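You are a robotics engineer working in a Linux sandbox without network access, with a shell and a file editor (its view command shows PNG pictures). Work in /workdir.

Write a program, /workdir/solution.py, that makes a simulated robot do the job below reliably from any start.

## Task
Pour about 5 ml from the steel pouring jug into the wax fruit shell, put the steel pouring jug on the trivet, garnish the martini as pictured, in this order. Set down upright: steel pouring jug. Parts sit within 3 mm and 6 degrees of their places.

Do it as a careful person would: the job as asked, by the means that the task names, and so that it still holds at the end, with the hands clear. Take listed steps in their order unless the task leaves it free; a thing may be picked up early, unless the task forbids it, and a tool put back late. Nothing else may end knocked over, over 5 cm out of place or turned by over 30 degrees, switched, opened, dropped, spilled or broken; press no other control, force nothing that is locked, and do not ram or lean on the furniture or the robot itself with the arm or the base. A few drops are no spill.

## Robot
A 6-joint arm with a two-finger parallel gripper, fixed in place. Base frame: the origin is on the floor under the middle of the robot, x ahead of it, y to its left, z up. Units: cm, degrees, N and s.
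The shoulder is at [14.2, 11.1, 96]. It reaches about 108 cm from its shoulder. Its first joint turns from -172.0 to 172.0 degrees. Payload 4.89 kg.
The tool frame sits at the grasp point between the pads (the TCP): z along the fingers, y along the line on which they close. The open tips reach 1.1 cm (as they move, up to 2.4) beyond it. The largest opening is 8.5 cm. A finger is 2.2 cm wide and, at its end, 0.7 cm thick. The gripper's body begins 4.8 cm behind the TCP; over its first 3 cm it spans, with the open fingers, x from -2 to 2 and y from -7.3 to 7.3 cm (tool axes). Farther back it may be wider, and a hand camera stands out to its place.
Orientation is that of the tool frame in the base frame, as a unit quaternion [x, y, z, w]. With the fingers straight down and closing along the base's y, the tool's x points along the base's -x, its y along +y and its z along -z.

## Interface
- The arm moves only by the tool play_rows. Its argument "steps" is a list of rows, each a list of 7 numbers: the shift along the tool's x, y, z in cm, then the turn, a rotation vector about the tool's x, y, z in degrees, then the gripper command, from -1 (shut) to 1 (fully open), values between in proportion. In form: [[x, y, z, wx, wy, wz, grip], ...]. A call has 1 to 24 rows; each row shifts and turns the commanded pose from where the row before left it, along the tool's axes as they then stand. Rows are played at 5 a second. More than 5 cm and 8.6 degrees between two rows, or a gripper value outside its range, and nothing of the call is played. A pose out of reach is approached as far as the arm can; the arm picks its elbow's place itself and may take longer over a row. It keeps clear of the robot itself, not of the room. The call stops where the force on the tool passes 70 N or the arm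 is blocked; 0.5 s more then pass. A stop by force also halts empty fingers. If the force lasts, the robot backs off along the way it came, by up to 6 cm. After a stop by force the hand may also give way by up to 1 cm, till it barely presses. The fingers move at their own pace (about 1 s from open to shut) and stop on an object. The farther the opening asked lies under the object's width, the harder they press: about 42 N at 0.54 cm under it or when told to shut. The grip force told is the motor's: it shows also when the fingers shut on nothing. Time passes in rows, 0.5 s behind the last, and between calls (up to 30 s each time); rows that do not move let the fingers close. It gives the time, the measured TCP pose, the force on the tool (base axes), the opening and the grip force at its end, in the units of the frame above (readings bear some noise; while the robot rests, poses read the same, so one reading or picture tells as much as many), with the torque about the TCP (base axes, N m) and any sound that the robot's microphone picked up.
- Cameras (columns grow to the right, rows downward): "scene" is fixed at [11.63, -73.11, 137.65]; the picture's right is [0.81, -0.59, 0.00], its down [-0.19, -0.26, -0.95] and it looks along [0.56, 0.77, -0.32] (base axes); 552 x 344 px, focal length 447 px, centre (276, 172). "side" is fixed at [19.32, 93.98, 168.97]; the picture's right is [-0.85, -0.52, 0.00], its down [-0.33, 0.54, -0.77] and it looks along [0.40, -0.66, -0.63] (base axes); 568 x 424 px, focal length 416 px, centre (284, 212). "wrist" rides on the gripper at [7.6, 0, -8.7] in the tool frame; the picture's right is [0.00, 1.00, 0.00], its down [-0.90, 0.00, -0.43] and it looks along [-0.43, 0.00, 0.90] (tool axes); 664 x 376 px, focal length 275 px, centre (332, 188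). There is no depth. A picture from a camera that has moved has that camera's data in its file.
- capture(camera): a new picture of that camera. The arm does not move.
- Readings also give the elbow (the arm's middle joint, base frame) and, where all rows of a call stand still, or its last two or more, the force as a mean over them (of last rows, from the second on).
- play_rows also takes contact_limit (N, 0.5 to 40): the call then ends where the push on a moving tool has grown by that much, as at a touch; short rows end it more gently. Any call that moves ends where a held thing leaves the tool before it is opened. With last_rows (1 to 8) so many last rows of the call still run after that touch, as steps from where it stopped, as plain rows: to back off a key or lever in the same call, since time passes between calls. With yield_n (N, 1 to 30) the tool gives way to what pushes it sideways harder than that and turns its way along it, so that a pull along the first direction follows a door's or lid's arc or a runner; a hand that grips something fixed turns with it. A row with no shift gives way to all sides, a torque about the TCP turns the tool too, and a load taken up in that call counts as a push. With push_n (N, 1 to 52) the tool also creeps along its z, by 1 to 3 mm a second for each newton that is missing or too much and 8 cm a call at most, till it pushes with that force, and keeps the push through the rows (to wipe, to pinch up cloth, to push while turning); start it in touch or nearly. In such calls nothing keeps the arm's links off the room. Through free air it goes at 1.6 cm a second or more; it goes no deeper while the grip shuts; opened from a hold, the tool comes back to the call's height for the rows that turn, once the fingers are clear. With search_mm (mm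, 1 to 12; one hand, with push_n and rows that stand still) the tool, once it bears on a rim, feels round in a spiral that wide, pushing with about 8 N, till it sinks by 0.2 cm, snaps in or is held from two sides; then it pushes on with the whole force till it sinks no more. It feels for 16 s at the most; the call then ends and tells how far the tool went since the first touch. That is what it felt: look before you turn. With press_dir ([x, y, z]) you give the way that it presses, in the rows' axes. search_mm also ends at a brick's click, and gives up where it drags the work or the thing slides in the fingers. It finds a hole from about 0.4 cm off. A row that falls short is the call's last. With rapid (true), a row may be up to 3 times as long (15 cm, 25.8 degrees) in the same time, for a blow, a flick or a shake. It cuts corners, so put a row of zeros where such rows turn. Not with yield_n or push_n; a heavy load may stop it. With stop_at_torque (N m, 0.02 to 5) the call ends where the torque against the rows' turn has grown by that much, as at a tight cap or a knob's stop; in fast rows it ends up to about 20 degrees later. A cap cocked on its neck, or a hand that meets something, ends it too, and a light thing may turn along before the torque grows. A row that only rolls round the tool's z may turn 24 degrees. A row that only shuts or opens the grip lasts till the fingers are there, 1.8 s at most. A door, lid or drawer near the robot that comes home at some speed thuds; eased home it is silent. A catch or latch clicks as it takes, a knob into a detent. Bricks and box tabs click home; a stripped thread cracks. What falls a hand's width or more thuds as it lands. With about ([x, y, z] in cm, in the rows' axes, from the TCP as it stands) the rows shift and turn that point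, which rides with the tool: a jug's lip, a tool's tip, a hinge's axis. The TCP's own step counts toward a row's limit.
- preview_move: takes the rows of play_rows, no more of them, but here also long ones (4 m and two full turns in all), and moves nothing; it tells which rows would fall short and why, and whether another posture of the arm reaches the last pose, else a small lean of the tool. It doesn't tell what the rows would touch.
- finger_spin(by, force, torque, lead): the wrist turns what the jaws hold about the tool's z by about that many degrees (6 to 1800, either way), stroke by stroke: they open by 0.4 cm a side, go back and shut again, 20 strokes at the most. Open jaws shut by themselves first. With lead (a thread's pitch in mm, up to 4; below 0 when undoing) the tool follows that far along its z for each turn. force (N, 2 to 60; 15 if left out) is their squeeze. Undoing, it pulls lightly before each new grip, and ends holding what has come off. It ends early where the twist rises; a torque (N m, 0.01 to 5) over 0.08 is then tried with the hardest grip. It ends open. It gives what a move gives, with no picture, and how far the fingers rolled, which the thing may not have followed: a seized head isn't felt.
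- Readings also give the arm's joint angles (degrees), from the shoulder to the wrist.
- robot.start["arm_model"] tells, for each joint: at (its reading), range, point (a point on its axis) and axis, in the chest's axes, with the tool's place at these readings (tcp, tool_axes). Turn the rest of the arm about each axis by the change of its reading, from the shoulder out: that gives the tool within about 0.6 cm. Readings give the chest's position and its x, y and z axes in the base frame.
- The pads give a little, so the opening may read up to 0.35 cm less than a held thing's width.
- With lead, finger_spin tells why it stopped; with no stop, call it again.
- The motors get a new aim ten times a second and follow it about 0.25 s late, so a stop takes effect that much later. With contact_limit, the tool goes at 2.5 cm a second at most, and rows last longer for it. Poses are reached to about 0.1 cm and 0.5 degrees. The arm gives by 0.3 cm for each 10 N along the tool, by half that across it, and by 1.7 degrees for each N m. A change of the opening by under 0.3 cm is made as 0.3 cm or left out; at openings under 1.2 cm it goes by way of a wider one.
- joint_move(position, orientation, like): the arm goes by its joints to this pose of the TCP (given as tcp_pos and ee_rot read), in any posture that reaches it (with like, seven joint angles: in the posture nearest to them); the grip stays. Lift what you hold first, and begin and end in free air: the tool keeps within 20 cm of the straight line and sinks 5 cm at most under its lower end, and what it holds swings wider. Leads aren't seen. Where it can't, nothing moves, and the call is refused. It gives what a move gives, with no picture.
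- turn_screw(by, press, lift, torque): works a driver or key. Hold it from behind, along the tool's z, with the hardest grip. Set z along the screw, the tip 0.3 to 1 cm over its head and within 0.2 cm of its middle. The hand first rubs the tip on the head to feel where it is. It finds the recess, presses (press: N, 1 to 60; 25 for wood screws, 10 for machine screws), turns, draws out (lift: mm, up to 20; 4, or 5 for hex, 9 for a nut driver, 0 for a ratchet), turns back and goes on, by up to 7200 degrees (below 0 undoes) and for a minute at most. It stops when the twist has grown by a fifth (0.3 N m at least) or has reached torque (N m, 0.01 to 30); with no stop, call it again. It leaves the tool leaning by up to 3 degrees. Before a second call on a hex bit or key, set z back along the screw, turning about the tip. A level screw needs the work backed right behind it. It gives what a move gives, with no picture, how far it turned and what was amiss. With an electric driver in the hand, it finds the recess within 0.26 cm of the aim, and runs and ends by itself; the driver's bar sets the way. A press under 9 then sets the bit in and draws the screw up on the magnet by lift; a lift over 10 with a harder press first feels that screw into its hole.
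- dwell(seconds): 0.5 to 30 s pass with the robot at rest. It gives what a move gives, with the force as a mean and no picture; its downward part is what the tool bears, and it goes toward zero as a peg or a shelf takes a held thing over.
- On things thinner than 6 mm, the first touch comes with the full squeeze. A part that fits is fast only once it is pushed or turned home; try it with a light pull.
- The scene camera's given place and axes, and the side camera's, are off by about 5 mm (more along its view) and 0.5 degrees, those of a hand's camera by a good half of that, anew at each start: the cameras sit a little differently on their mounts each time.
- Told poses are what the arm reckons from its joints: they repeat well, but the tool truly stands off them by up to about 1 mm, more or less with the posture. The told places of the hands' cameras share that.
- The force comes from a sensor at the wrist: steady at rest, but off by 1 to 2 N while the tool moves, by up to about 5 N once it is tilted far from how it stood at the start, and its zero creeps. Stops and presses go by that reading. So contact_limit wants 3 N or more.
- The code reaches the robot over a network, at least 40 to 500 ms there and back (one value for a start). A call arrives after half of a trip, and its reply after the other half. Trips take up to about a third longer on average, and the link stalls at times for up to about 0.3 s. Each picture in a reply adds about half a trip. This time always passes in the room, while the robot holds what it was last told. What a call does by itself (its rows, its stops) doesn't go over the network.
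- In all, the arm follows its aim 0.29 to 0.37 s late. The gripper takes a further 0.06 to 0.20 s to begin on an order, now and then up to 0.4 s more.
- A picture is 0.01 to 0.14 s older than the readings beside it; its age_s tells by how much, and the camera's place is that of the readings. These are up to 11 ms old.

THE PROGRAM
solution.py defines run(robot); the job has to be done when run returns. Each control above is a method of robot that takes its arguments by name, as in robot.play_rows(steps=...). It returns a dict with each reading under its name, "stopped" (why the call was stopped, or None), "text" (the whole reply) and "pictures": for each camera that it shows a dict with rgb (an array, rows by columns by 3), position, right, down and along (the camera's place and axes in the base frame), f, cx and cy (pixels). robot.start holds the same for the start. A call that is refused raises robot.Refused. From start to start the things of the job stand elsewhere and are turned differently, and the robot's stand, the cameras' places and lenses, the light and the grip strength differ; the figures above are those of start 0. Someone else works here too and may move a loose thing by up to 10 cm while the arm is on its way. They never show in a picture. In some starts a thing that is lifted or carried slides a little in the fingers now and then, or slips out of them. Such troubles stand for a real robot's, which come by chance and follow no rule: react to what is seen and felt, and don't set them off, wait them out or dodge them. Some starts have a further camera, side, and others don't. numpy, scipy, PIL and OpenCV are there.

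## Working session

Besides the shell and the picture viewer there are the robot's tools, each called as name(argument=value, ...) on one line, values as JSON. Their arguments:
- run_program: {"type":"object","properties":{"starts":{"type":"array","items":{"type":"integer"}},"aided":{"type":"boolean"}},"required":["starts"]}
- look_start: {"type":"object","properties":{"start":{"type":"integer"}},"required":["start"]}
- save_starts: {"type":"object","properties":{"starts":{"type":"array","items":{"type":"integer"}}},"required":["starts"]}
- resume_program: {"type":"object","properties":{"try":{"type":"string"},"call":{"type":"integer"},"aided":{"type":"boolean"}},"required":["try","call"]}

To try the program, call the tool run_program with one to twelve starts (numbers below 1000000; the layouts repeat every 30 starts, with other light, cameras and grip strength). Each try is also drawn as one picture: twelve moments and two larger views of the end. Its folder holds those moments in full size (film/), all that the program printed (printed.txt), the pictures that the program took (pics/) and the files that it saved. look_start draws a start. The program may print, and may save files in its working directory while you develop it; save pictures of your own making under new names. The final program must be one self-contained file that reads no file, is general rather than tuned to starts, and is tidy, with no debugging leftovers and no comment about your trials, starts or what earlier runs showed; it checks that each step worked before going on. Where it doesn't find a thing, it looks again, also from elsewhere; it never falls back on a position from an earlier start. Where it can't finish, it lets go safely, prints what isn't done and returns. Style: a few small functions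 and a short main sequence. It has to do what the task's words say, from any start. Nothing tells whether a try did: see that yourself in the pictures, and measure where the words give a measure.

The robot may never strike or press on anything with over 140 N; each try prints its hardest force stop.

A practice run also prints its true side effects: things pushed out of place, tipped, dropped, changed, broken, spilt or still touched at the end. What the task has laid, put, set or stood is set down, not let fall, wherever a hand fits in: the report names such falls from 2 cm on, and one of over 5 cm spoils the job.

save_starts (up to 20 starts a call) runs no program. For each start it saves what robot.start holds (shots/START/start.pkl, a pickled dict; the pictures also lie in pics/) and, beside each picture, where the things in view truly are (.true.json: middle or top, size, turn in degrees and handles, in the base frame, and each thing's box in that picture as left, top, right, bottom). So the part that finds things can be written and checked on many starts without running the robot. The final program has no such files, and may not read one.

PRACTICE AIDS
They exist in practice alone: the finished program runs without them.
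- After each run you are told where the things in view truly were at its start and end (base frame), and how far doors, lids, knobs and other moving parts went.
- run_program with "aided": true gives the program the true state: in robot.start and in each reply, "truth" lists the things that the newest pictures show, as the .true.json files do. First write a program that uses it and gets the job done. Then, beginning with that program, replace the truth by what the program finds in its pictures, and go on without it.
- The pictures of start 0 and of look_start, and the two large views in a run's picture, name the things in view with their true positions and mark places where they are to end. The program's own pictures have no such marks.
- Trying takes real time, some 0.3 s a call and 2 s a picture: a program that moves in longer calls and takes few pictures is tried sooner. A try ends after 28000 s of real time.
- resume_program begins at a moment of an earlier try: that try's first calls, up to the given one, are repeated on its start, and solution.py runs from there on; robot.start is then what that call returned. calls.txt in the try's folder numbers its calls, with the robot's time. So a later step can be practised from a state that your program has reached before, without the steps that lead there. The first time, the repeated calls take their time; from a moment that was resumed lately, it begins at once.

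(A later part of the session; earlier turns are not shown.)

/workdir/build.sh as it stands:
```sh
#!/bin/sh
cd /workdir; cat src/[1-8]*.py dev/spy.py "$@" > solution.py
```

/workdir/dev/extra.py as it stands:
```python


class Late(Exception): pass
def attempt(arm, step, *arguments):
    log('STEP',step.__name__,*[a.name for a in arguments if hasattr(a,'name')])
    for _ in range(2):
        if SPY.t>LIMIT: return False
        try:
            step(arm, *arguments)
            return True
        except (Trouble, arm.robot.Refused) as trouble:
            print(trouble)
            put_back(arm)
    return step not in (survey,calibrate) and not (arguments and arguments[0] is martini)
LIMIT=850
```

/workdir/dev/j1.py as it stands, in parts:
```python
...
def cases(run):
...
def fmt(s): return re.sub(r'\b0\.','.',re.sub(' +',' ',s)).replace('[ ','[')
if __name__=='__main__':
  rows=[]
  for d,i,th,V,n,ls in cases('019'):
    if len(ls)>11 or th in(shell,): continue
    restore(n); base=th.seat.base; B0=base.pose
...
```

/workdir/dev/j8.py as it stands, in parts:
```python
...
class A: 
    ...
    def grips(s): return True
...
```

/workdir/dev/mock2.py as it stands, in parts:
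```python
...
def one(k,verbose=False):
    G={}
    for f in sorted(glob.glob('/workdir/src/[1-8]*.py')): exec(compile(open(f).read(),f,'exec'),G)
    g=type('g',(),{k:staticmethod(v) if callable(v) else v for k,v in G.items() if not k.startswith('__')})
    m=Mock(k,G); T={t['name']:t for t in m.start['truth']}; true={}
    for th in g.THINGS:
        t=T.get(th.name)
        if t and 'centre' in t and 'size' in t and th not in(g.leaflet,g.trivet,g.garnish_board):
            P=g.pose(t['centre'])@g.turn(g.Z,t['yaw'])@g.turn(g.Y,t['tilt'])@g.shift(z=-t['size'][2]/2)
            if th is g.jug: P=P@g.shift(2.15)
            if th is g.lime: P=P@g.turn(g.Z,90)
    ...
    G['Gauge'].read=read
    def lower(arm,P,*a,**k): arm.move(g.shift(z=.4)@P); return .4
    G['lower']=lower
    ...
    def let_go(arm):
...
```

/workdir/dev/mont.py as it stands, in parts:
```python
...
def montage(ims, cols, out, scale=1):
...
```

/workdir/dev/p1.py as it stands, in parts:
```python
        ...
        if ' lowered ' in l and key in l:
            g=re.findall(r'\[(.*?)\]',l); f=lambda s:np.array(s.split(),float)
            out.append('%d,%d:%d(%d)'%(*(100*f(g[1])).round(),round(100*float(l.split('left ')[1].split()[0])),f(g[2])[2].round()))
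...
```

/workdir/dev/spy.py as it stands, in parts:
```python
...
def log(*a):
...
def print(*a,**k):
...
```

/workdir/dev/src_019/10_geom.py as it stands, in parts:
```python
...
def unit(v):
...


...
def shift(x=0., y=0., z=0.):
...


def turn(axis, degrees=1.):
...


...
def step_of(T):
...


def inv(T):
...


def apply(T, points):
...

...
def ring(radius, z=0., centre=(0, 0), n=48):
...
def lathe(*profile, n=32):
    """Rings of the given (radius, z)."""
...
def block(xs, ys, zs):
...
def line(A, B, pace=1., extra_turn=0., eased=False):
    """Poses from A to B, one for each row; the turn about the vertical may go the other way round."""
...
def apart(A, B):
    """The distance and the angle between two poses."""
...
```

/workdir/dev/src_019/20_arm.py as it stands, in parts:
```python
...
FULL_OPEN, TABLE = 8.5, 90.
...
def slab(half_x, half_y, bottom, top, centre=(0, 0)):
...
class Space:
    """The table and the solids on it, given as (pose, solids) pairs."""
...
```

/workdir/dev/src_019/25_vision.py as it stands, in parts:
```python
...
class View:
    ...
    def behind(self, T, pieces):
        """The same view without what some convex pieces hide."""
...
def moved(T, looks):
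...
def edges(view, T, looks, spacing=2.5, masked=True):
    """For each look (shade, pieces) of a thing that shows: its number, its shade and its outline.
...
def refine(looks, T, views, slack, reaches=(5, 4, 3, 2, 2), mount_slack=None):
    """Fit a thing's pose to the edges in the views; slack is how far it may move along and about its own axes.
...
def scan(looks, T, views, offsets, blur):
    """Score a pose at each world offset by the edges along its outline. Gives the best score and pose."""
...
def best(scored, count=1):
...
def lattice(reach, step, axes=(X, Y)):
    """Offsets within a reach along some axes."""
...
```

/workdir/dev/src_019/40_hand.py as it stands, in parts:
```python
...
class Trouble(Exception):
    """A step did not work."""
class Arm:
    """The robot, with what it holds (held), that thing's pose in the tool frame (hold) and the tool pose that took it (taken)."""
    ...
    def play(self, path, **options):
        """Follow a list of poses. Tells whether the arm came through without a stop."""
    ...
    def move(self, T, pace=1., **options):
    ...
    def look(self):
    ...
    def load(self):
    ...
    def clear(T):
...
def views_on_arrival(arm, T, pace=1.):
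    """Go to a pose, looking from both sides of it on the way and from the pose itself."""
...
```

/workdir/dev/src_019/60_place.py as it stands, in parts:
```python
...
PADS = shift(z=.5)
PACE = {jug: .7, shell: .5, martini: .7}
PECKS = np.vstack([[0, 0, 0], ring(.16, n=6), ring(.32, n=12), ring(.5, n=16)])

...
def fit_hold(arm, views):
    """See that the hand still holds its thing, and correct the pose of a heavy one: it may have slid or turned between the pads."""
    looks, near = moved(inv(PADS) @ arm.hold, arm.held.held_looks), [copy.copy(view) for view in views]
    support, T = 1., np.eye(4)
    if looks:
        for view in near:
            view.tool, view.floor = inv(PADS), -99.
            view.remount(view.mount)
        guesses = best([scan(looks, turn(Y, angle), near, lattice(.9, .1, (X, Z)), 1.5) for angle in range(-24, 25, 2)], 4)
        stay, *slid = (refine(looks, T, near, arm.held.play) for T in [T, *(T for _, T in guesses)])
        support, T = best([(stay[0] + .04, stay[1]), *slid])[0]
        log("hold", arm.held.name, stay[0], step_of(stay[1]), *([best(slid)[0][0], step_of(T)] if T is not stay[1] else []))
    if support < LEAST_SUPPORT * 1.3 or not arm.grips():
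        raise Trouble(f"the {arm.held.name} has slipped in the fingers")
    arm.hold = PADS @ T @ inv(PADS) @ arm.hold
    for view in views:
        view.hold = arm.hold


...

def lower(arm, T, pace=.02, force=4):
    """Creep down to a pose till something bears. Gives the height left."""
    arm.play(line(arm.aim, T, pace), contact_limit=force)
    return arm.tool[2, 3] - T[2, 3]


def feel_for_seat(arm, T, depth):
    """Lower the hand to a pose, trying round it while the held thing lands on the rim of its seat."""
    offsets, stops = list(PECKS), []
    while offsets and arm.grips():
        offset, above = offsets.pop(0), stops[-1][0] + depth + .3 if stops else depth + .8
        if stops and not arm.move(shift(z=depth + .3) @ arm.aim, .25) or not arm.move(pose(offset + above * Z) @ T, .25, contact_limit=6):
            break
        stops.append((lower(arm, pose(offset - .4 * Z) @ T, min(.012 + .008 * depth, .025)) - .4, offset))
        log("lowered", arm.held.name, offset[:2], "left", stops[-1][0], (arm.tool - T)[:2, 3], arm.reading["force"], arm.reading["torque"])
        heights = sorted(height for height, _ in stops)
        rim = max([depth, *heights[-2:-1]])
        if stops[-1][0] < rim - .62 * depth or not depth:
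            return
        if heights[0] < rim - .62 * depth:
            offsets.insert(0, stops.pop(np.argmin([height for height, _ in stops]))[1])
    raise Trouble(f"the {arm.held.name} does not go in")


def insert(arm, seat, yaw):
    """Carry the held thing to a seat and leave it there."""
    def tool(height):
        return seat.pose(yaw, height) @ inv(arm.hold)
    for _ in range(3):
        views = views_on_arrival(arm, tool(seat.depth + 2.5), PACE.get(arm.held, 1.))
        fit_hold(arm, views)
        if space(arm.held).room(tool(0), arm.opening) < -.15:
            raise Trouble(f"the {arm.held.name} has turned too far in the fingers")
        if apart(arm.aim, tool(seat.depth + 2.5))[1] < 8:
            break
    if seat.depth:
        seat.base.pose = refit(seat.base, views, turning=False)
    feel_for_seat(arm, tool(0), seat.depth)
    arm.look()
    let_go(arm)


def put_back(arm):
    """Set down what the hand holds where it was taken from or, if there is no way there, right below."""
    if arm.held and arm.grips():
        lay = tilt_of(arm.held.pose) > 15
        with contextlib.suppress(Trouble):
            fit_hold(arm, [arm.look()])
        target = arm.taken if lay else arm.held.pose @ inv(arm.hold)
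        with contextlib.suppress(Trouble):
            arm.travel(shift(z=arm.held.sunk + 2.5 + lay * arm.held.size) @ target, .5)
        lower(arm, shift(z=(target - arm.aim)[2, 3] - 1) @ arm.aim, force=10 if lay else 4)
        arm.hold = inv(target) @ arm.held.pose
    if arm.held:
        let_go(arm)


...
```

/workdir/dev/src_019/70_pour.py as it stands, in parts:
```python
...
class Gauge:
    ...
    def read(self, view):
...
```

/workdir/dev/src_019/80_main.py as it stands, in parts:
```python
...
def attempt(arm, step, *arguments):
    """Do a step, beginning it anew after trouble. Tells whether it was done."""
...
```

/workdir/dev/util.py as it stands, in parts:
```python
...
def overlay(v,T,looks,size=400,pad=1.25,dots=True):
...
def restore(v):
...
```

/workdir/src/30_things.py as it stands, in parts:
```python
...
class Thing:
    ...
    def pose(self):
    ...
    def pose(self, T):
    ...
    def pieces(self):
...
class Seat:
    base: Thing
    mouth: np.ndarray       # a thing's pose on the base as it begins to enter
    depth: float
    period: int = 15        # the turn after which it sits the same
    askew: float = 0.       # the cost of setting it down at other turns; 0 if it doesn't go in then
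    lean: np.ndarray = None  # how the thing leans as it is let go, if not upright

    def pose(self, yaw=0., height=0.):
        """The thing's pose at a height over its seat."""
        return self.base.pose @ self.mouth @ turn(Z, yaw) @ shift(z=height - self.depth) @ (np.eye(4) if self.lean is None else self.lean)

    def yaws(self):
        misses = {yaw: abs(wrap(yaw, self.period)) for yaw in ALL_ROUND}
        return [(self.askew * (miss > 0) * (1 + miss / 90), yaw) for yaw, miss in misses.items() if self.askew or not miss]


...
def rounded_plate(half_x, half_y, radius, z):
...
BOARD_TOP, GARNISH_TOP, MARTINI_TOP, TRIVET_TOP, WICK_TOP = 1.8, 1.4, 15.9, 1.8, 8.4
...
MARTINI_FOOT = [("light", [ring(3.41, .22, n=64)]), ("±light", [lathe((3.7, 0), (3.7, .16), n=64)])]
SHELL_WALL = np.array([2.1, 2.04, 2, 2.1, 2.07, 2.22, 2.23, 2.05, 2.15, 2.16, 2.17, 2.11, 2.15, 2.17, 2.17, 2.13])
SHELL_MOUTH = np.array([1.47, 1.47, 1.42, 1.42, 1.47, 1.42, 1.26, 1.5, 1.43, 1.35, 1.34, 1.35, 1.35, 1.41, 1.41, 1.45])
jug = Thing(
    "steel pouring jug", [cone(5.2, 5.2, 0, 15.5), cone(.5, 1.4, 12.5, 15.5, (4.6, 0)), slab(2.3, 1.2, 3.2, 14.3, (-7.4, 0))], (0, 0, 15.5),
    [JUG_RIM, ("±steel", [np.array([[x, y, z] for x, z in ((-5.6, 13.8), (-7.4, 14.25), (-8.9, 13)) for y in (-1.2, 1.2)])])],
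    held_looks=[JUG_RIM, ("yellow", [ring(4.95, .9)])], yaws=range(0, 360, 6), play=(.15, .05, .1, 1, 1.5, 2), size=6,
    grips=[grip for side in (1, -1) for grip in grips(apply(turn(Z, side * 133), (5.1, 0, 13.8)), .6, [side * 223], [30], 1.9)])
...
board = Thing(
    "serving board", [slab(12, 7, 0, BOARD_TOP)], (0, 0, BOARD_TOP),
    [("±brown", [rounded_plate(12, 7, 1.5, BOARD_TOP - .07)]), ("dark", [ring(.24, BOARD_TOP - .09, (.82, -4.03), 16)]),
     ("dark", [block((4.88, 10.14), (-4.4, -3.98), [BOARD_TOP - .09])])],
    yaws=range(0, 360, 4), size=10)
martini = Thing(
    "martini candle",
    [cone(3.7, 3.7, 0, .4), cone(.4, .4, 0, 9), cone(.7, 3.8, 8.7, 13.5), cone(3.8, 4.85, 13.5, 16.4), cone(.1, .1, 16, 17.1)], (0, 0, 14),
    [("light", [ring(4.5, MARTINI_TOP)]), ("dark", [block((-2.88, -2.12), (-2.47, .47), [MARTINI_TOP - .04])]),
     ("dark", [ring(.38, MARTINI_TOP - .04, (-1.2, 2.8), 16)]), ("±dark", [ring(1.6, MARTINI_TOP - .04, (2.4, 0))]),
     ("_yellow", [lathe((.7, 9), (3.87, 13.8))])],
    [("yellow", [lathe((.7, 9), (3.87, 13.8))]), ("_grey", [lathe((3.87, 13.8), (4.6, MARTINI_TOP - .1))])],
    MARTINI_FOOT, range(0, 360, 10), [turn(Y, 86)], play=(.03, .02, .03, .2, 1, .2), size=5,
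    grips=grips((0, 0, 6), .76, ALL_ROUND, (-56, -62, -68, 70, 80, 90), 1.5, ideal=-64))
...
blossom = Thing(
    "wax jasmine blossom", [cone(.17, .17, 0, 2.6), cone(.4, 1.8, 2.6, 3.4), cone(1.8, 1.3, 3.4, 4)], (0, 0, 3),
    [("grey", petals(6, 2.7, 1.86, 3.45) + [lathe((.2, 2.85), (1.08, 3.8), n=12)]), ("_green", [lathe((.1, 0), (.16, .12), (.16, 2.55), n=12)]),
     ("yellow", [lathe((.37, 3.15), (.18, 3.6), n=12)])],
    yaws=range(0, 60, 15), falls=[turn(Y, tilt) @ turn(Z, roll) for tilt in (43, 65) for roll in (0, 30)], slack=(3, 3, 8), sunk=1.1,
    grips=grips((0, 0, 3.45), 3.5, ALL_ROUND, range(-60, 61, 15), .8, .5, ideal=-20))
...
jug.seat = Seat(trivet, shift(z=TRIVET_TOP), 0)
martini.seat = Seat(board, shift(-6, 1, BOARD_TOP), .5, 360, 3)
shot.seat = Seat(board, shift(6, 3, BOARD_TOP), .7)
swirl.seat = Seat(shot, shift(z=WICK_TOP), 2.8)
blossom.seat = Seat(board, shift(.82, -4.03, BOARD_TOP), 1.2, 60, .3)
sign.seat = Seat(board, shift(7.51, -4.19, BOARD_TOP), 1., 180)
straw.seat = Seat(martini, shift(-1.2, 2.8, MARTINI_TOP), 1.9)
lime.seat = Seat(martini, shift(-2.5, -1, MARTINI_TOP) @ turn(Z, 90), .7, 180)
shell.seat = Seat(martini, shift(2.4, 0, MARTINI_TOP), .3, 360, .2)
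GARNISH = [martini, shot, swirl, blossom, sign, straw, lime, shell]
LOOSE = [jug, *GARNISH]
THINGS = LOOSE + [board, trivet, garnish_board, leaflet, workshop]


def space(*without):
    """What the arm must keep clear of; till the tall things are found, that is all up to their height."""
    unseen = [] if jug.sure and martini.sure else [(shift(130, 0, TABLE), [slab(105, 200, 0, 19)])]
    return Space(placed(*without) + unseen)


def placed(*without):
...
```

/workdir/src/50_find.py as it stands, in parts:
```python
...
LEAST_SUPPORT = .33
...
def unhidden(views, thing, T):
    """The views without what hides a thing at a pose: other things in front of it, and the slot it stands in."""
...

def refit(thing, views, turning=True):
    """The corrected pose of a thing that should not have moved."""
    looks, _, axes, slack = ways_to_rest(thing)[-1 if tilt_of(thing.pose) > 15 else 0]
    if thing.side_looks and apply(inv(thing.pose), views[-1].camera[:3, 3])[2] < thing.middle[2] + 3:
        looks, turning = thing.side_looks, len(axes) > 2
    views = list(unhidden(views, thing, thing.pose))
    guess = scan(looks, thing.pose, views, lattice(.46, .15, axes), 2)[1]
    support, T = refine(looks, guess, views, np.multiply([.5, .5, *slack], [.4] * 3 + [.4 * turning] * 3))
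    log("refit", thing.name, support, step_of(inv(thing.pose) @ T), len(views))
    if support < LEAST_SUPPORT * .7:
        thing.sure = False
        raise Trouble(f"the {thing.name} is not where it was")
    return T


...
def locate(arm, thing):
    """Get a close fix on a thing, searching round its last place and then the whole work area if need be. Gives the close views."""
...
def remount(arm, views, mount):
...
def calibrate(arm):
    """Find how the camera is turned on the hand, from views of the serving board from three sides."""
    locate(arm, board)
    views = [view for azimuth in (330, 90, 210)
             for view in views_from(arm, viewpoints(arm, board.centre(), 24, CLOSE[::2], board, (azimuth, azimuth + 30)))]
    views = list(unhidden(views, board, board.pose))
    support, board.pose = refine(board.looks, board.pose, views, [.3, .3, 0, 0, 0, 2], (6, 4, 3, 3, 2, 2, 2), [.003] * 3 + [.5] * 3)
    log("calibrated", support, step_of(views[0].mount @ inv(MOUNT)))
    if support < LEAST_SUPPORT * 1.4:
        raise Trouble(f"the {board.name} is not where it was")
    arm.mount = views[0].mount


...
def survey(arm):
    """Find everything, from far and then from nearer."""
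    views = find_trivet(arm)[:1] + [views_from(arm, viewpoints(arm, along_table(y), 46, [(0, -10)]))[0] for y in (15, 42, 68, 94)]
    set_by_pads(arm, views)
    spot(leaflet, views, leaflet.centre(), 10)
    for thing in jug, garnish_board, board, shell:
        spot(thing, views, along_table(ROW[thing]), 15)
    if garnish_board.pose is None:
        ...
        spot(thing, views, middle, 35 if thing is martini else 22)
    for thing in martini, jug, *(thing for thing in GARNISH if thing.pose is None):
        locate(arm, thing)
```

```bash
cd /workdir && python - <<'E'
import re
def sub(f,a,b,n=1):
    s=open(f).read(); assert s.count(a)>=1,(f,a); open(f,'w').write(s.replace(a,b) if n==0 else s.replace(a,b,n))
T='src/30_things.py'
sub(T,'''    lean: np.ndarray = None  # how the thing leans as it is let go, if not upright
''','''    look: tuple = ()        # the shade and the outline of a close-fitting hole, on the base
    radius: float = 0.      # that of a wide, round foot that goes into it
    lean: np.ndarray = None  # how the thing leans as it is let go, if not upright
''')
sub(T,'''SHELL_WALL =''','''MARTINI_BOWL = [("yellow", [lathe((.55, 9), (3.9, 13.95))]), ("_grey", [lathe((3.9, 13.95), (4.7, MARTINI_TOP - .1))])]
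BLOSSOM_HOLE = "dark", [ring(.24, BOARD_TOP - .09, (.82, -4.03), 16)]
SIGN_SLOT = "dark", [block((4.88, 10.14), (-4.4, -3.98), [BOARD_TOP - .09])]
STRAW_HOLE = "dark", [ring(.38, MARTINI_TOP - .04, (-1.2, 2.8), 16)]
LIME_SLOT = "dark", [block((-2.88, -2.12), (-2.47, .47), [MARTINI_TOP - .04])]
STEM_END = "green", [lathe((.07, 0), (.13, .06), (.16, .16), (.16, .9), n=12)]
SHELL_WALL =''')
sub(T,'''    [("±brown", [rounded_plate(12, 7, 1.5, BOARD_TOP - .07)]), ("dark", [ring(.24, BOARD_TOP - .09, (.82, -4.03), 16)]),
     ("dark", [block((4.88, 10.14), (-4.4, -3.98), [BOARD_TOP - .09])])],
    yaws=range(0, 360, 4), size=10)''','''    [("±brown", [rounded_plate(12, 7, 1.5, BOARD_TOP - .07)]), BLOSSOM_HOLE, SIGN_SLOT], yaws=range(0, 360, 4), size=10)''')
sub(T,'''    [("light", [ring(4.5, MARTINI_TOP)]), ("dark", [block((-2.88, -2.12), (-2.47, .47), [MARTINI_TOP - .04])]),
     ("dark", [ring(.38, MARTINI_TOP - .04, (-1.2, 2.8), 16)]), ("±dark", [ring(1.6, MARTINI_TOP - .04, (2.4, 0))]),
     ("_yellow", [lathe((.7, 9), (3.87, 13.8))])],
    [("yellow", [lathe((.7, 9), (3.87, 13.8))]), ("_grey", [lathe((3.87, 13.8), (4.6, MARTINI_TOP - .1))])],
    MARTINI_FOOT,''','''    [("light", [ring(4.5, MARTINI_TOP)]), LIME_SLOT, STRAW_HOLE, ("±dark", [ring(1.6, MARTINI_TOP - .04, (2.4, 0))]),
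     ("_yellow", [lathe((.7, 9), (3.87, 13.8))])],
    MARTINI_BOWL, MARTINI_FOOT,''')
sub(T,"shift(-6, 1, BOARD_TOP), .5, 360, 3)",'shift(-6, 1, BOARD_TOP), .58, 360, 3, ("dark", [ring(3.8, BOARD_TOP - .15, (-6, 1), 64)]), 3.7)')
sub(T,"shift(6, 3, BOARD_TOP), .7)",'shift(6, 3, BOARD_TOP), .7, look=("dark", [ring(1.9, BOARD_TOP - .15, (6, 3))]), radius=1.8)')
sub(T,"1.2, 60, .3)","1.2, 60, .3, BLOSSOM_HOLE)")
sub(T,"BOARD_TOP), 1., 180)","BOARD_TOP), 1., 180, look=SIGN_SLOT)")
sub(T,"MARTINI_TOP), 1.9)","MARTINI_TOP), 1.9, look=STRAW_HOLE)")
sub(T,"turn(Z, 90), .7, 180)","turn(Z, 90), .7, 180, look=LIME_SLOT)")
sub(T,'''garnish_board, leaflet, workshop]
''','''garnish_board, leaflet, workshop]
UNSEEN = [(shift(130, 0, TABLE), [slab(105, 200, 0, 19)])]    # where the tall things may be till they are found
''')
sub(T,'''    """What the arm must keep clear of; till the tall things are found, that is all up to their height."""
    unseen = [] if jug.sure and martini.sure else [(shift(130, 0, TABLE), [slab(105, 200, 0, 19)])]
    return Space(placed(*without) + unseen)''','''    """What the arm must keep clear of."""
    return Space(placed(*without) + UNSEEN)''')
F='src/50_find.py'
sub(F,'''    for thing in martini, jug, *(thing for thing in GARNISH if thing.pose is None):
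        locate(arm, thing)''','''    for thing in martini, jug:
        locate(arm, thing)
    UNSEEN.clear()
    for thing in GARNISH:
        if thing.pose is None:
            locate(arm, thing)''')
sub(F,'def refit(thing, views, turning=True):','def refit(thing, views, turning=True, more_looks=()):')
sub(F,'''    views = list(unhidden(views, thing, thing.pose))
    guess = scan(looks''','''    views, looks = list(unhidden(views, thing, thing.pose)), [*looks, *more_looks]
    guess = scan(looks''')
sub(F,'support < LEAST_SUPPORT * 1.4:','support < LEAST_SUPPORT * 1.15:')
E
cat > dev/j9.py <<'E'
exec(open('dev/j1.py').read().split("if __name__")[0])
ims=[]
for d,i,c in ('17',135,(.10,.19)),('2',119,(.09,-.17)),('13',186,(0,0)),('2',141,(-.02,.08)),('26',162,(-.04,0)):
    v=load('019_start'+d,i); restore(v); th=v.held; seat=th.seat; B=seat.base.pose
    foot=v.tool@v.hold; foot=shift(z=seat.pose(0,seat.depth)[2,3]-foot[2,3])@foot; v.hold=inv(v.tool)@foot
    U=list(unhidden([v],seat.base,B)); s,B2=refine([seat.look],B,U,[.15,.15,0,0,0,0],(4,3,2,2)); ims.append(overlay(U[0],B2,[seat.look],300))
    s2,seen=0,foot
    if th is blossom:
        s2,seen=refine([STEM_END],scan([STEM_END],foot,[v],lattice(1,.06),1.5)[1],[v],[.2,.2,0,5,5,0],(3,2,2)); ims.append(overlay(v,seen,[STEM_END],300))
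    print(d,th.name,'%.2f %.2f'%(s,s2),'base',(B2-B)[:2,3],'tip',(seen-foot)[:2,3],'-> go to',(B2-B)[:2,3]-(seen-foot)[:2,3],'felt',c)
montage(ims,4,'dev/m.png')
E
python dev/j9.py
```

```text
17 wax jasmine blossom 0.25 0.52 base [0.02 0.11] tip [-0.05  0.  ] -> go to [0.06 0.1 ] felt (0.1, 0.19)
2 wax jasmine blossom 0.25 0.45 base [ 0.04 -0.1 ] tip [-0.17  0.07] -> go to [ 0.2  -0.17] felt (0.09, -0.17)
13 wax jasmine blossom 0.23 0.30 base [0.1 0. ] tip [-0.59  0.57] -> go to [ 0.69 -0.56] felt (0, 0)
2 name sign 0.68 0.00 base [-0.03  0.2 ] tip [0. 0.] -> go to [-0.03  0.2 ] felt (-0.02, 0.08)
26 name sign 0.56 0.00 base [-0.12  0.08] tip [0. 0.] -> go to [-0.12  0.08] felt (-0.04, 0)
```

View /workdir/dev/m.png

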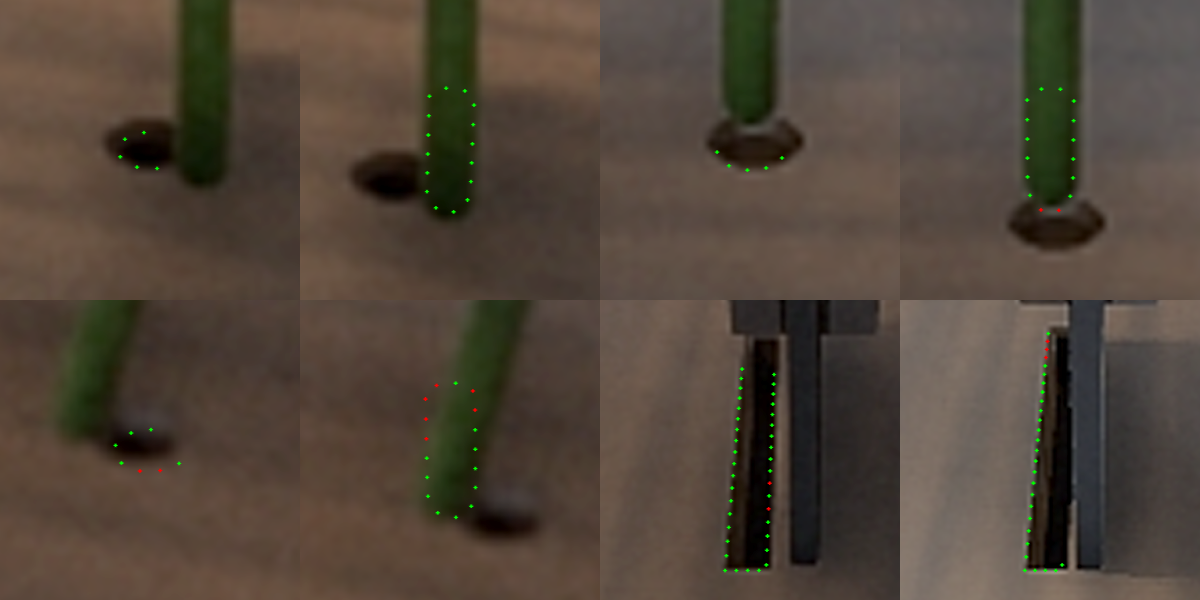

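```bash
cd /workdir && cat > dev/j2.py <<'E'
exec(open('dev/j1.py').read().split("if __name__")[0])
rows=[];ims=[]
STEM="green",[lathe((.07,0),(.13,.06),(.16,.16),(.16,3),n=12)]
HOLE="dark",[ring(.29,BOARD_TOP,(.82,-4.03),16)]
for d,i,th,V,n,ls in cases('019'):
    if th not in (blossom,): continue
    restore(n); S=th.seat.pose(); fail=len(ls)>30
    P=n.tool@n.hold; ax=unit(n.tool[:2,1]); F=np.array([[ax[1],-ax[0],0],[*ax,0],[0,0,1]])
    dz=S[2,3]+fail*th.seat.depth-P[2,3]; hold=inv(n.tool)@shift(z=dz)@P
    v=V[-1]; h=3.45; looks=moved(shift(z=-h),[STEM]); foot=v.tool@hold
    u=v.behind(foot,blossom.pieces()[1:])
    s,T=refine(looks,foot@shift(z=h),[u],[.02,.02,0,10,10,0],(12,8,5,3,2,2))
    h2=inv(v.tool)@T@shift(z=-h)
    U=list(unhidden(V,board,board.pose)); s2,B=refine([HOLE],board.pose,U,[.15,.15,0,0,0,0],(4,3,2,2))
    if fail:
        off={'17':(.10,.19),'2':(.09,-.17),'13':(0,0)}[d[9:]]; last=np.array(re.findall(r'\[(.*?)\]',ls[-1])[1].split(),float); tool=shift(*(off-last))@n.tool
    else: tool=n.tool
    e=lambda H:(F@(S-tool@H)[:3,3])[:2]; db=(F@(B-board.pose)[:3,3])[:2]
    rows.append((THINGS.index(th),f'{d[9:]:3} n{len(ls)} {e(hold)} | hole {s2:.2f} {e(hold)+db} | stem {s:.2f} {e(h2)+db} swing {step_of(inv(hold)@h2)[3:5]} cam {apply(inv(v.tool@hold),v.camera[:3,3])[2]:.0f}'))
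    ims.append(overlay(u,T,looks,240))
for _,s in sorted(rows,key=lambda r:r[0]): print(fmt(s))
montage(ims,5,'dev/m.png')
E
python dev/j2.py
```

```text
0 n1 [.05 -.03] | hole .51 [.09 -.01] | stem .69 [.04 .01] swing [-.62 -.69] cam 8
13 n35 [.02 .02] | hole .36 [.11 .01] | stem .69 [.31 -.75] swing [-6.54 11.68] cam 8
14 n1 [-.03 .07] | hole .41 [-.04 .05] | stem .73 [-.36 -.11] swing [1.13 -5.79] cam 2
15 n1 [.07 -.02] | hole .33 [.04 -.07] | stem .64 [-.22 -.08] swing [1.16 -4.18] cam 9
17 n35 [-.13 .11] | hole .34 [-.07 .05] | stem .68 [-.03 .02] swing [-.7 .37] cam 9
2 n35 [-.05 .16] | hole .31 [-.03 .1 ] | stem .67 [.05 .06] swing [-.08 1.49] cam 8
2 n1 [.05 .01] | hole .36 [.05 -.03] | stem .67 [-.08 -.05] swing [.32 -2.17] cam 9
26 n3 [-.05 -. ] | hole .54 [-.07 -.04] | stem .64 [-.05 -.04] swing [.09 .37] cam 9
5 n8 [-.11 .1 ] | hole .36 [-.08 .07] | stem .65 [-.01 .07] swing [-.33 1.23] cam 8
9 n7 [-.01 .09] | hole .41 [.01 .15] | stem .73 [.04 -.01] swing [2.58 -.08] cam 5
```

```bash
cd /workdir && cat > dev/ed.py <<'E'
def sub(f,a,b,n=1):
    f='/workdir/src/'+{'G':'10_geom','A':'20_arm','V':'25_vision','T':'30_things','H':'40_hand','F':'50_find','P':'60_place','O':'70_pour','M':'80_main'}[f]+'.py'
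    s=open(f).read(); assert s.count(a)>=1,(f,a); open(f,'w').write(s.replace(a,b) if n==0 else s.replace(a,b,n))
def between(f,a,b,new):
    f='/workdir/src/'+{'G':'10_geom','A':'20_arm','V':'25_vision','T':'30_things','H':'40_hand','F':'50_find','P':'60_place','O':'70_pour','M':'80_main'}[f]+'.py'
    s=open(f).read(); i=s.index(a); j=s.index(b,i) if b else len(s); open(f,'w').write(s[:i]+new+s[j:])
E
python - <<'E'
exec(open('/workdir/dev/ed.py').read())
sub('T','''STEM_END = "green", [lathe((.07, 0), (.13, .06), (.16, .16), (.16, .9), n=12)]
''','')
sub('T',"1.2, 60, .3, BLOSSOM_HOLE)",'1.2, 60, .3, ("dark", [ring(.29, BOARD_TOP, (.82, -4.03), 16)]))')
sub('T','''BLOSSOM_HOLE = "dark", [ring(.24, BOARD_TOP - .09, (.82, -4.03), 16)]
''','')
sub('T',"BLOSSOM_HOLE, SIGN_SLOT], yaws",'("dark", [ring(.24, BOARD_TOP - .09, (.82, -4.03), 16)]), SIGN_SLOT],\n    yaws')
sub('P',"PECKS = np.vstack([[0, 0, 0], ring(.16, n=6), ring(.32, n=12), ring(.5, n=16)])",
"""TRIES = np.vstack([np.zeros((2, 3)), ring(.15, n=6), ring(.3, n=6) @ turn(Z, 30)[:3, :3]])
HEAD = shift(z=3.45)
STEM = moved(inv(HEAD), [("green", [lathe((.07, 0), (.13, .06), (.16, .16), (.16, 3), n=12)])])""")
sub('P','''    support, T = 1., np.eye(4)
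    if looks:
        for view in near:
            view.tool, view.floor = inv(PADS), -99.
            view.remount(view.mount)
''','''    support, T = 1., np.eye(4)
    for view in near:
        view.tool, view.floor = inv(PADS), -99.
        view.remount(view.mount)
    if sum(len(uv) for *_, uv in edges(near[0], T, looks)) > 60:
''')
between('P','def lower(','def insert(','''def lower(arm, T, pace=.02, force=4):
    """Creep down to a pose, or a little past it, till something bears. Gives the height left."""
    arm.play(line(arm.aim, shift(z=-1) @ T, pace), contact_limit=force)
    return arm.tool[2, 3] - T[2, 3]


def steer(arm, *poses):
    """Go gently from pose to pose, making up for the arm's lag at each, till something bears."""
    for T in poses:
        if not arm.move(T, .2, contact_limit=6):
            break
        log("steered", (arm.tool - T)[:3, 3])
        arm.aim = arm.tool


def sight_stem(arm, view):
    """Correct how the blossom has swung between the pads."""
    T = view.tool @ arm.hold
    support, seen = refine(STEM, T @ HEAD, [view.behind(T, blossom.pieces()[1:])], [.02, .02, .03, 5, 5, 0], (12, 8, 5, 3, 2, 2))
    log("stem", support, step_of(inv(T @ HEAD) @ seen))
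    if support > LEAST_SUPPORT:
        arm.hold = inv(view.tool) @ seen @ inv(HEAD)


def sound(arm, seat, yaw):
    """Touch down beside a seat. That tells how high the held thing is, and a picture then shows it level with the hole."""
    sides = [seat.pose(yaw, seat.depth) @ inv(arm.hold) @ shift(y=side) for side in (.8, -.8)]
    T = min(sides, key=lambda T: apart(T @ arm.hold, seat.base.pose)[0])
    arm.move(shift(z=1) @ T, .25, contact_limit=6)
    height = lower(arm, T)
    arm.hold = inv(arm.tool) @ shift(z=-height) @ arm.tool @ arm.hold
    view, before = arm.look(), seat.base.pose
    if arm.held is blossom:
        sight_stem(arm, view)
    if not seat.radius:
        support, seat.base.pose = refine([seat.look], seat.base.pose, list(unhidden([view], seat.base, seat.base.pose)), [.1, .1, .03, 0, 0, 0], (4, 3, 2, 2))
    log("sounded", arm.held.name, height, 0. if seat.radius else support, (seat.base.pose - before)[:3, 3])
    arm.move(shift(z=.8) @ arm.aim, .25)


def heel_in(arm, seat, T):
    """Dip one edge of a wide foot into its recess, push it against the wall there and right it. Gives the pose to lower it to."""
    foot, tilt = (shift(z=seat.depth) @ T @ arm.hold)[:3, 3], min(12, 32 / seat.radius)

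    def heeled(way, angle, ahead, height):
        edge = pose(foot + seat.radius * way)
        return pose(ahead * way + height * Z) @ edge @ turn(np.cross(Z, way), angle) @ inv(edge) @ shift(z=seat.depth) @ T
    obstacles, load = space(arm.held, seat.base), arm.load()
    room, way = best([(obstacles.room(heeled(way, tilt, -.5, 0), arm.opening, load), way) for way in np.outer((1, -1), unit(T[:3, 1] * (1, 1, 0)))])[0]
    log("heel", room)
    if room > .1:
        for stage in (tilt, -.5, .5), (tilt, -.5, -.38), (tilt, .05, -.38), (0, .2, -.33):
            if not arm.play(line(arm.aim, heeled(way, *stage), .3 if stage[2] > 0 else .1, eased=True), contact_limit=10):
                log("heel stopped", stage, arm.reading["force"])
                break
        arm.aim = arm.tool
        return shift(z=(T - arm.tool)[2, 3]) @ arm.tool
    steer(arm, shift(z=seat.depth + .5) @ T, shift(z=seat.depth + .25) @ T)
    return T


def feel_for_seat(arm, seat, yaw):
    """Lower the held thing into its seat, trying round it if it lands on the rim."""
    for offset in TRIES:
        if seat.look:
            sound(arm, seat, yaw)
        T = pose(offset) @ seat.pose(yaw) @ inv(arm.hold)
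        if not arm.grips() or space(arm.held).room(T, arm.opening) < -.15:
            raise Trouble(f"the {arm.held.name} has slipped in the fingers")
        if seat.radius:
            T = heel_in(arm, seat, T)
        else:
            steer(arm, *(shift(z=seat.depth + above) @ T for above in ((.6, .3) if seat.look else (1.2, .8))))
        left = lower(arm, T, min(.012 + .008 * seat.depth, .025), 8 if seat.look else 4)
        log("lowered", arm.held.name, offset[:2], "left", left, (arm.tool - T)[:2, 3], arm.reading["force"])
        if left < (.25 if seat.look else 1.2):
            return
        arm.move(shift(z=seat.depth + 1 - min(left, seat.depth)) @ arm.aim, .25)
    raise Trouble(f"the {arm.held.name} does not go in")


''')
between('P','''    for _ in range(3):
        views = views_on_arrival''','def put_back','''    for _ in range(3):
        views = views_on_arrival(arm, tool(seat.depth + 2.5), PACE.get(arm.held, 1.))
        fit_hold(arm, views)
        if apart(arm.aim, tool(seat.depth + 2.5))[1] < 8 or space(arm.held).room(tool(0), arm.opening) < -.15:
            break
    if seat.depth:
        seat.base.pose = refit(seat.base, views, False, [seat.look] * (arm.held is martini))
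    feel_for_seat(arm, seat, yaw)
    arm.look()
    let_go(arm)


''')
sub('P',"lower(arm, shift(z=(target - arm.aim)[2, 3] - 1) @ arm.aim, force","lower(arm, shift(z=(target - arm.aim)[2, 3]) @ arm.aim, force")
E
cat > dev/nopour.py <<'E'


def run(robot):
    arm = Arm(robot)
    steps = [("finding the things", survey), ("calibrating the camera", calibrate),
             *((f"standing up the {thing.name}", stand_up, thing) for thing in (shot,swirl)),
             *((f"placing the {thing.name}", assemble, thing) for thing in GARNISH)]
    while steps and attempt(arm, *steps[0][1:]):
        steps.pop(0)
    attempt(arm, clear_away)
LIMIT=750
E
sed -n 1,200p dev/mock2.py
```

```text
import sys,os,time,glob,traceback
sys.path.insert(0,'/workdir/dev')
from mock import *
def one(k,verbose=False):
    G={}
    for f in sorted(glob.glob('/workdir/src/[1-8]*.py')): exec(compile(open(f).read(),f,'exec'),G)
    g=type('g',(),{k:staticmethod(v) if callable(v) else v for k,v in G.items() if not k.startswith('__')})
    m=Mock(k,G); T={t['name']:t for t in m.start['truth']}; true={}
    for th in g.THINGS:
        t=T.get(th.name)
        if t and 'centre' in t and 'size' in t and th not in(g.leaflet,g.trivet,g.garnish_board):
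            P=g.pose(t['centre'])@g.turn(g.Z,t['yaw'])@g.turn(g.Y,t['tilt'])@g.shift(z=-t['size'][2]/2)
            if th is g.jug: P=P@g.shift(2.15)
            if th is g.lime: P=P@g.turn(g.Z,90)
            if th is g.martini and t['tilt']>10: P=g.shift(z=.05+90-g.apply(P,np.vstack(th.pieces()))[:,2].min())@P
            true[th]=pickle.load(open('/workdir/dev/lying.pkl','rb')).get(k,{}).get(th.name,P)
    c=T['trivet'].get('top') or T['trivet']['centre']
    true[g.trivet]=g.shift(c[0],c[1],90); true[g.leaflet]=g.shift(c[0]-3,c[1]+63,90); true[g.garnish_board]=true[g.sign]@g.shift(-6.5,8.5,-.4)
    true.setdefault(g.straw,true[g.sign]@g.shift(1.9,17,-.2))
    out=[]; 
    G['log']=lambda *a: (verbose and print(round(m.t),*a), a[0]=='plan' and out.append('%s:%.1f'%(a[1].split()[-1][:4] if 'candle' not in a[1] else a[1][:4],a[2])))
    G['print']=lambda *a: (lambda x: x in out or out.append(x))('!'+' '.join(map(str,a)).replace('no way to get hold of the','HOLD'))
    G['sweep']=lambda th,*a,**k:[(.8,true[th])]
    G['fit']=lambda th,*a,**k:(.8,true[th])
    G['refit']=lambda th,*a,**k:th.pose
    G['refine']=lambda L,T,*a,**k:(.8,T)
    G['fit_hold']=lambda *a,**k:None; G['follow_lip']=lambda a,v:v; G['wall_colours']=lambda *a:None; G['mount_by_pads']=lambda v:g.MOUNT
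    def read(s,*a): s.n=getattr(s,'n',0)+1; return s.n*.8
    G['Gauge'].read=read
    def lower(arm,P,*a,**k): arm.move(g.shift(z=.4)@P); return .4
    G['lower']=lower
    lg=G['let_go']
    def let_go(arm):
        th=arm.held; true[th]=arm.tool@arm.hold; m.w=0; lg(arm)
    G['let_go']=let_go
    pk=G['pick']; m.w=0
    def pick(arm,th,grip,width,*a): m.w=width; pk(arm,th,grip,width,*a)
    G['pick']=pick
    rep=m.rep
    def rep2(stopped=None): m.o=max(m.o,m.w); return rep(stopped)
    m.rep=rep2
    pl=G['plan']; seen=set()
    def plan(arm,th,seat):
        try: return pl(arm,th,seat)
        except G['Trouble']:
            if th.name not in seen and os.environ.get('WHY'):
                seen.add(th.name); R=[]
                for c,Gp,w in th.grips:
                    A=th.pose@Gp
                    if abs(A[2,1])>.3: continue
                    r=[(g.Space(g.placed(th)).room(P,o),i,P,o) for i,(P,o) in enumerate([(A,w),(A,w+1.6),(A@g.back_off(th),w+1.6),(g.shift(z=3)@A,w+1.6)])]
                    R.append((min(r,key=lambda x:x[0]),Gp,w))
                (r,i,P,o),Gp,w=max(R,key=lambda x:x[0][0])
                who=min([(g.Space([(t.pose,t.solids)],0).room(P,o),t.name) for t in g.THINGS if t is not th and t.pose is not None]+[(g.Space([]).room(P,o),'table')])
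                out.append('\n   WHY %s best %.2f stage %d %s seat %.2f tilt %d'%(th.name,r,i,who[1],max(g.access(th,seat.base)(seat.pose(y)@Gp,w) for _,y in seat.yaws()),g.tilt_of(Gp@g.FINGERS_DOWN)))
            raise
    G['plan']=plan
    rt=G['route']
    def route(A,B,o,load,ob,pace):
        r=rt(A,B,o,load,ob,pace)
        if r is None and verbose:
            print('NOROUTE',[f.name for f in traceback.extract_stack()[5:-1]],A[:3,3],g.joints(A),ob.room(A,o,load),B[:3,3],g.joints(B),ob.room(B,o,load)); pickle.dump((A,B,o,load,{t.name:t.pose for t in g.THINGS},ob.__dict__),open(f'/tmp/nr{k}.pkl','wb')); raise SystemExit
        return r
    G['route']=route
    t0=time.time()
    try: G['run'](m)
    except Exception: out.append(traceback.format_exc()[-600:])
    return 'start %d t %d pics %d cpu %d '%(k,m.t,m.pics,time.time()-t0)+' '.join(out)
if __name__=='__main__':
    np.set_printoptions(precision=2,suppress=True,linewidth=200)
    ks=[int(a) for a in sys.argv[1:] if a!='-v'] or range(30)
    if '-v' in sys.argv: print(one(ks[0],True))
    else:
        import multiprocessing as mp
        with mp.Pool(2) as p:
            for r in p.imap(one,ks): print(r,flush=True)
```

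```bash
cd /workdir && python - <<'E'
exec(open('/workdir/dev/ed.py').read())
between('P','    obstacles, load = space(arm.held, seat.base), arm.load()\n    room, way','    log("heel", room)','''
    def room_for(way):
        P = heeled(way, tilt, -.5, -.4)
        return min(space(arm.held).room(P, arm.opening), space(arm.held, seat.base).room(P, arm.opening, arm.load()))
    room, way = best([(room_for(way), way) for way in np.outer((1, -1), unit(T[:3, 1] * (1, 1, 0)))])[0]
''')
s=open('dev/mock2.py').read()
s=s.replace("def lower(arm,P,*a,**k): arm.move(g.shift(z=.4)@P); return .4","def lower(arm,P,*a,**k): arm.move(P); return 0.")
s=s.replace("(verbose and print(round(m.t),*a), ","(verbose and print(round(m.t),*a), a[0]=='heel' and a[1]<.4 and out.append('heel%.1f'%a[1]), ").replace("a[0]=='plan' and out","a[0]=='plan' and os.environ.get('PLAN') and out")
open('dev/mock2.py','w').write(s)
E
WHY=1 OMP_NUM_THREADS=1 timeout 570 python dev/mock2.py 0 1 2 3 4 5 7 9 13 20 25 27 | cut -c1-300
```

```text
start 0 t 476 pics 163 cpu 11 !Done.
start 1 t 464 pics 169 cpu 16 !Done.
start 2 t 488 pics 168 cpu 21 !Done.
start 3 t 471 pics 165 cpu 16 !Done.
start 4 t 569 pics 188 cpu 21 !Done.
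start 5 t 474 pics 164 cpu 21 !Done.
start 7 t 525 pics 174 cpu 12 !Done.
start 9 t 494 pics 167 cpu 11 !Done.
start 13 t 518 pics 178 cpu 11 !Done.
start 20 t 482 pics 168 cpu 13 !Done.
start 25 t 523 pics 178 cpu 10 !Done.
start 27 t 494 pics 166 cpu 14 !Done.
```

```bash
cd /workdir && sed -i 's/^LIMIT=.*/LIMIT=900/' dev/extra.py && ./build.sh dev/extra.py && rm -rf dev/src_021 && cp -r src dev/src_021
```

```text
(no output)
```

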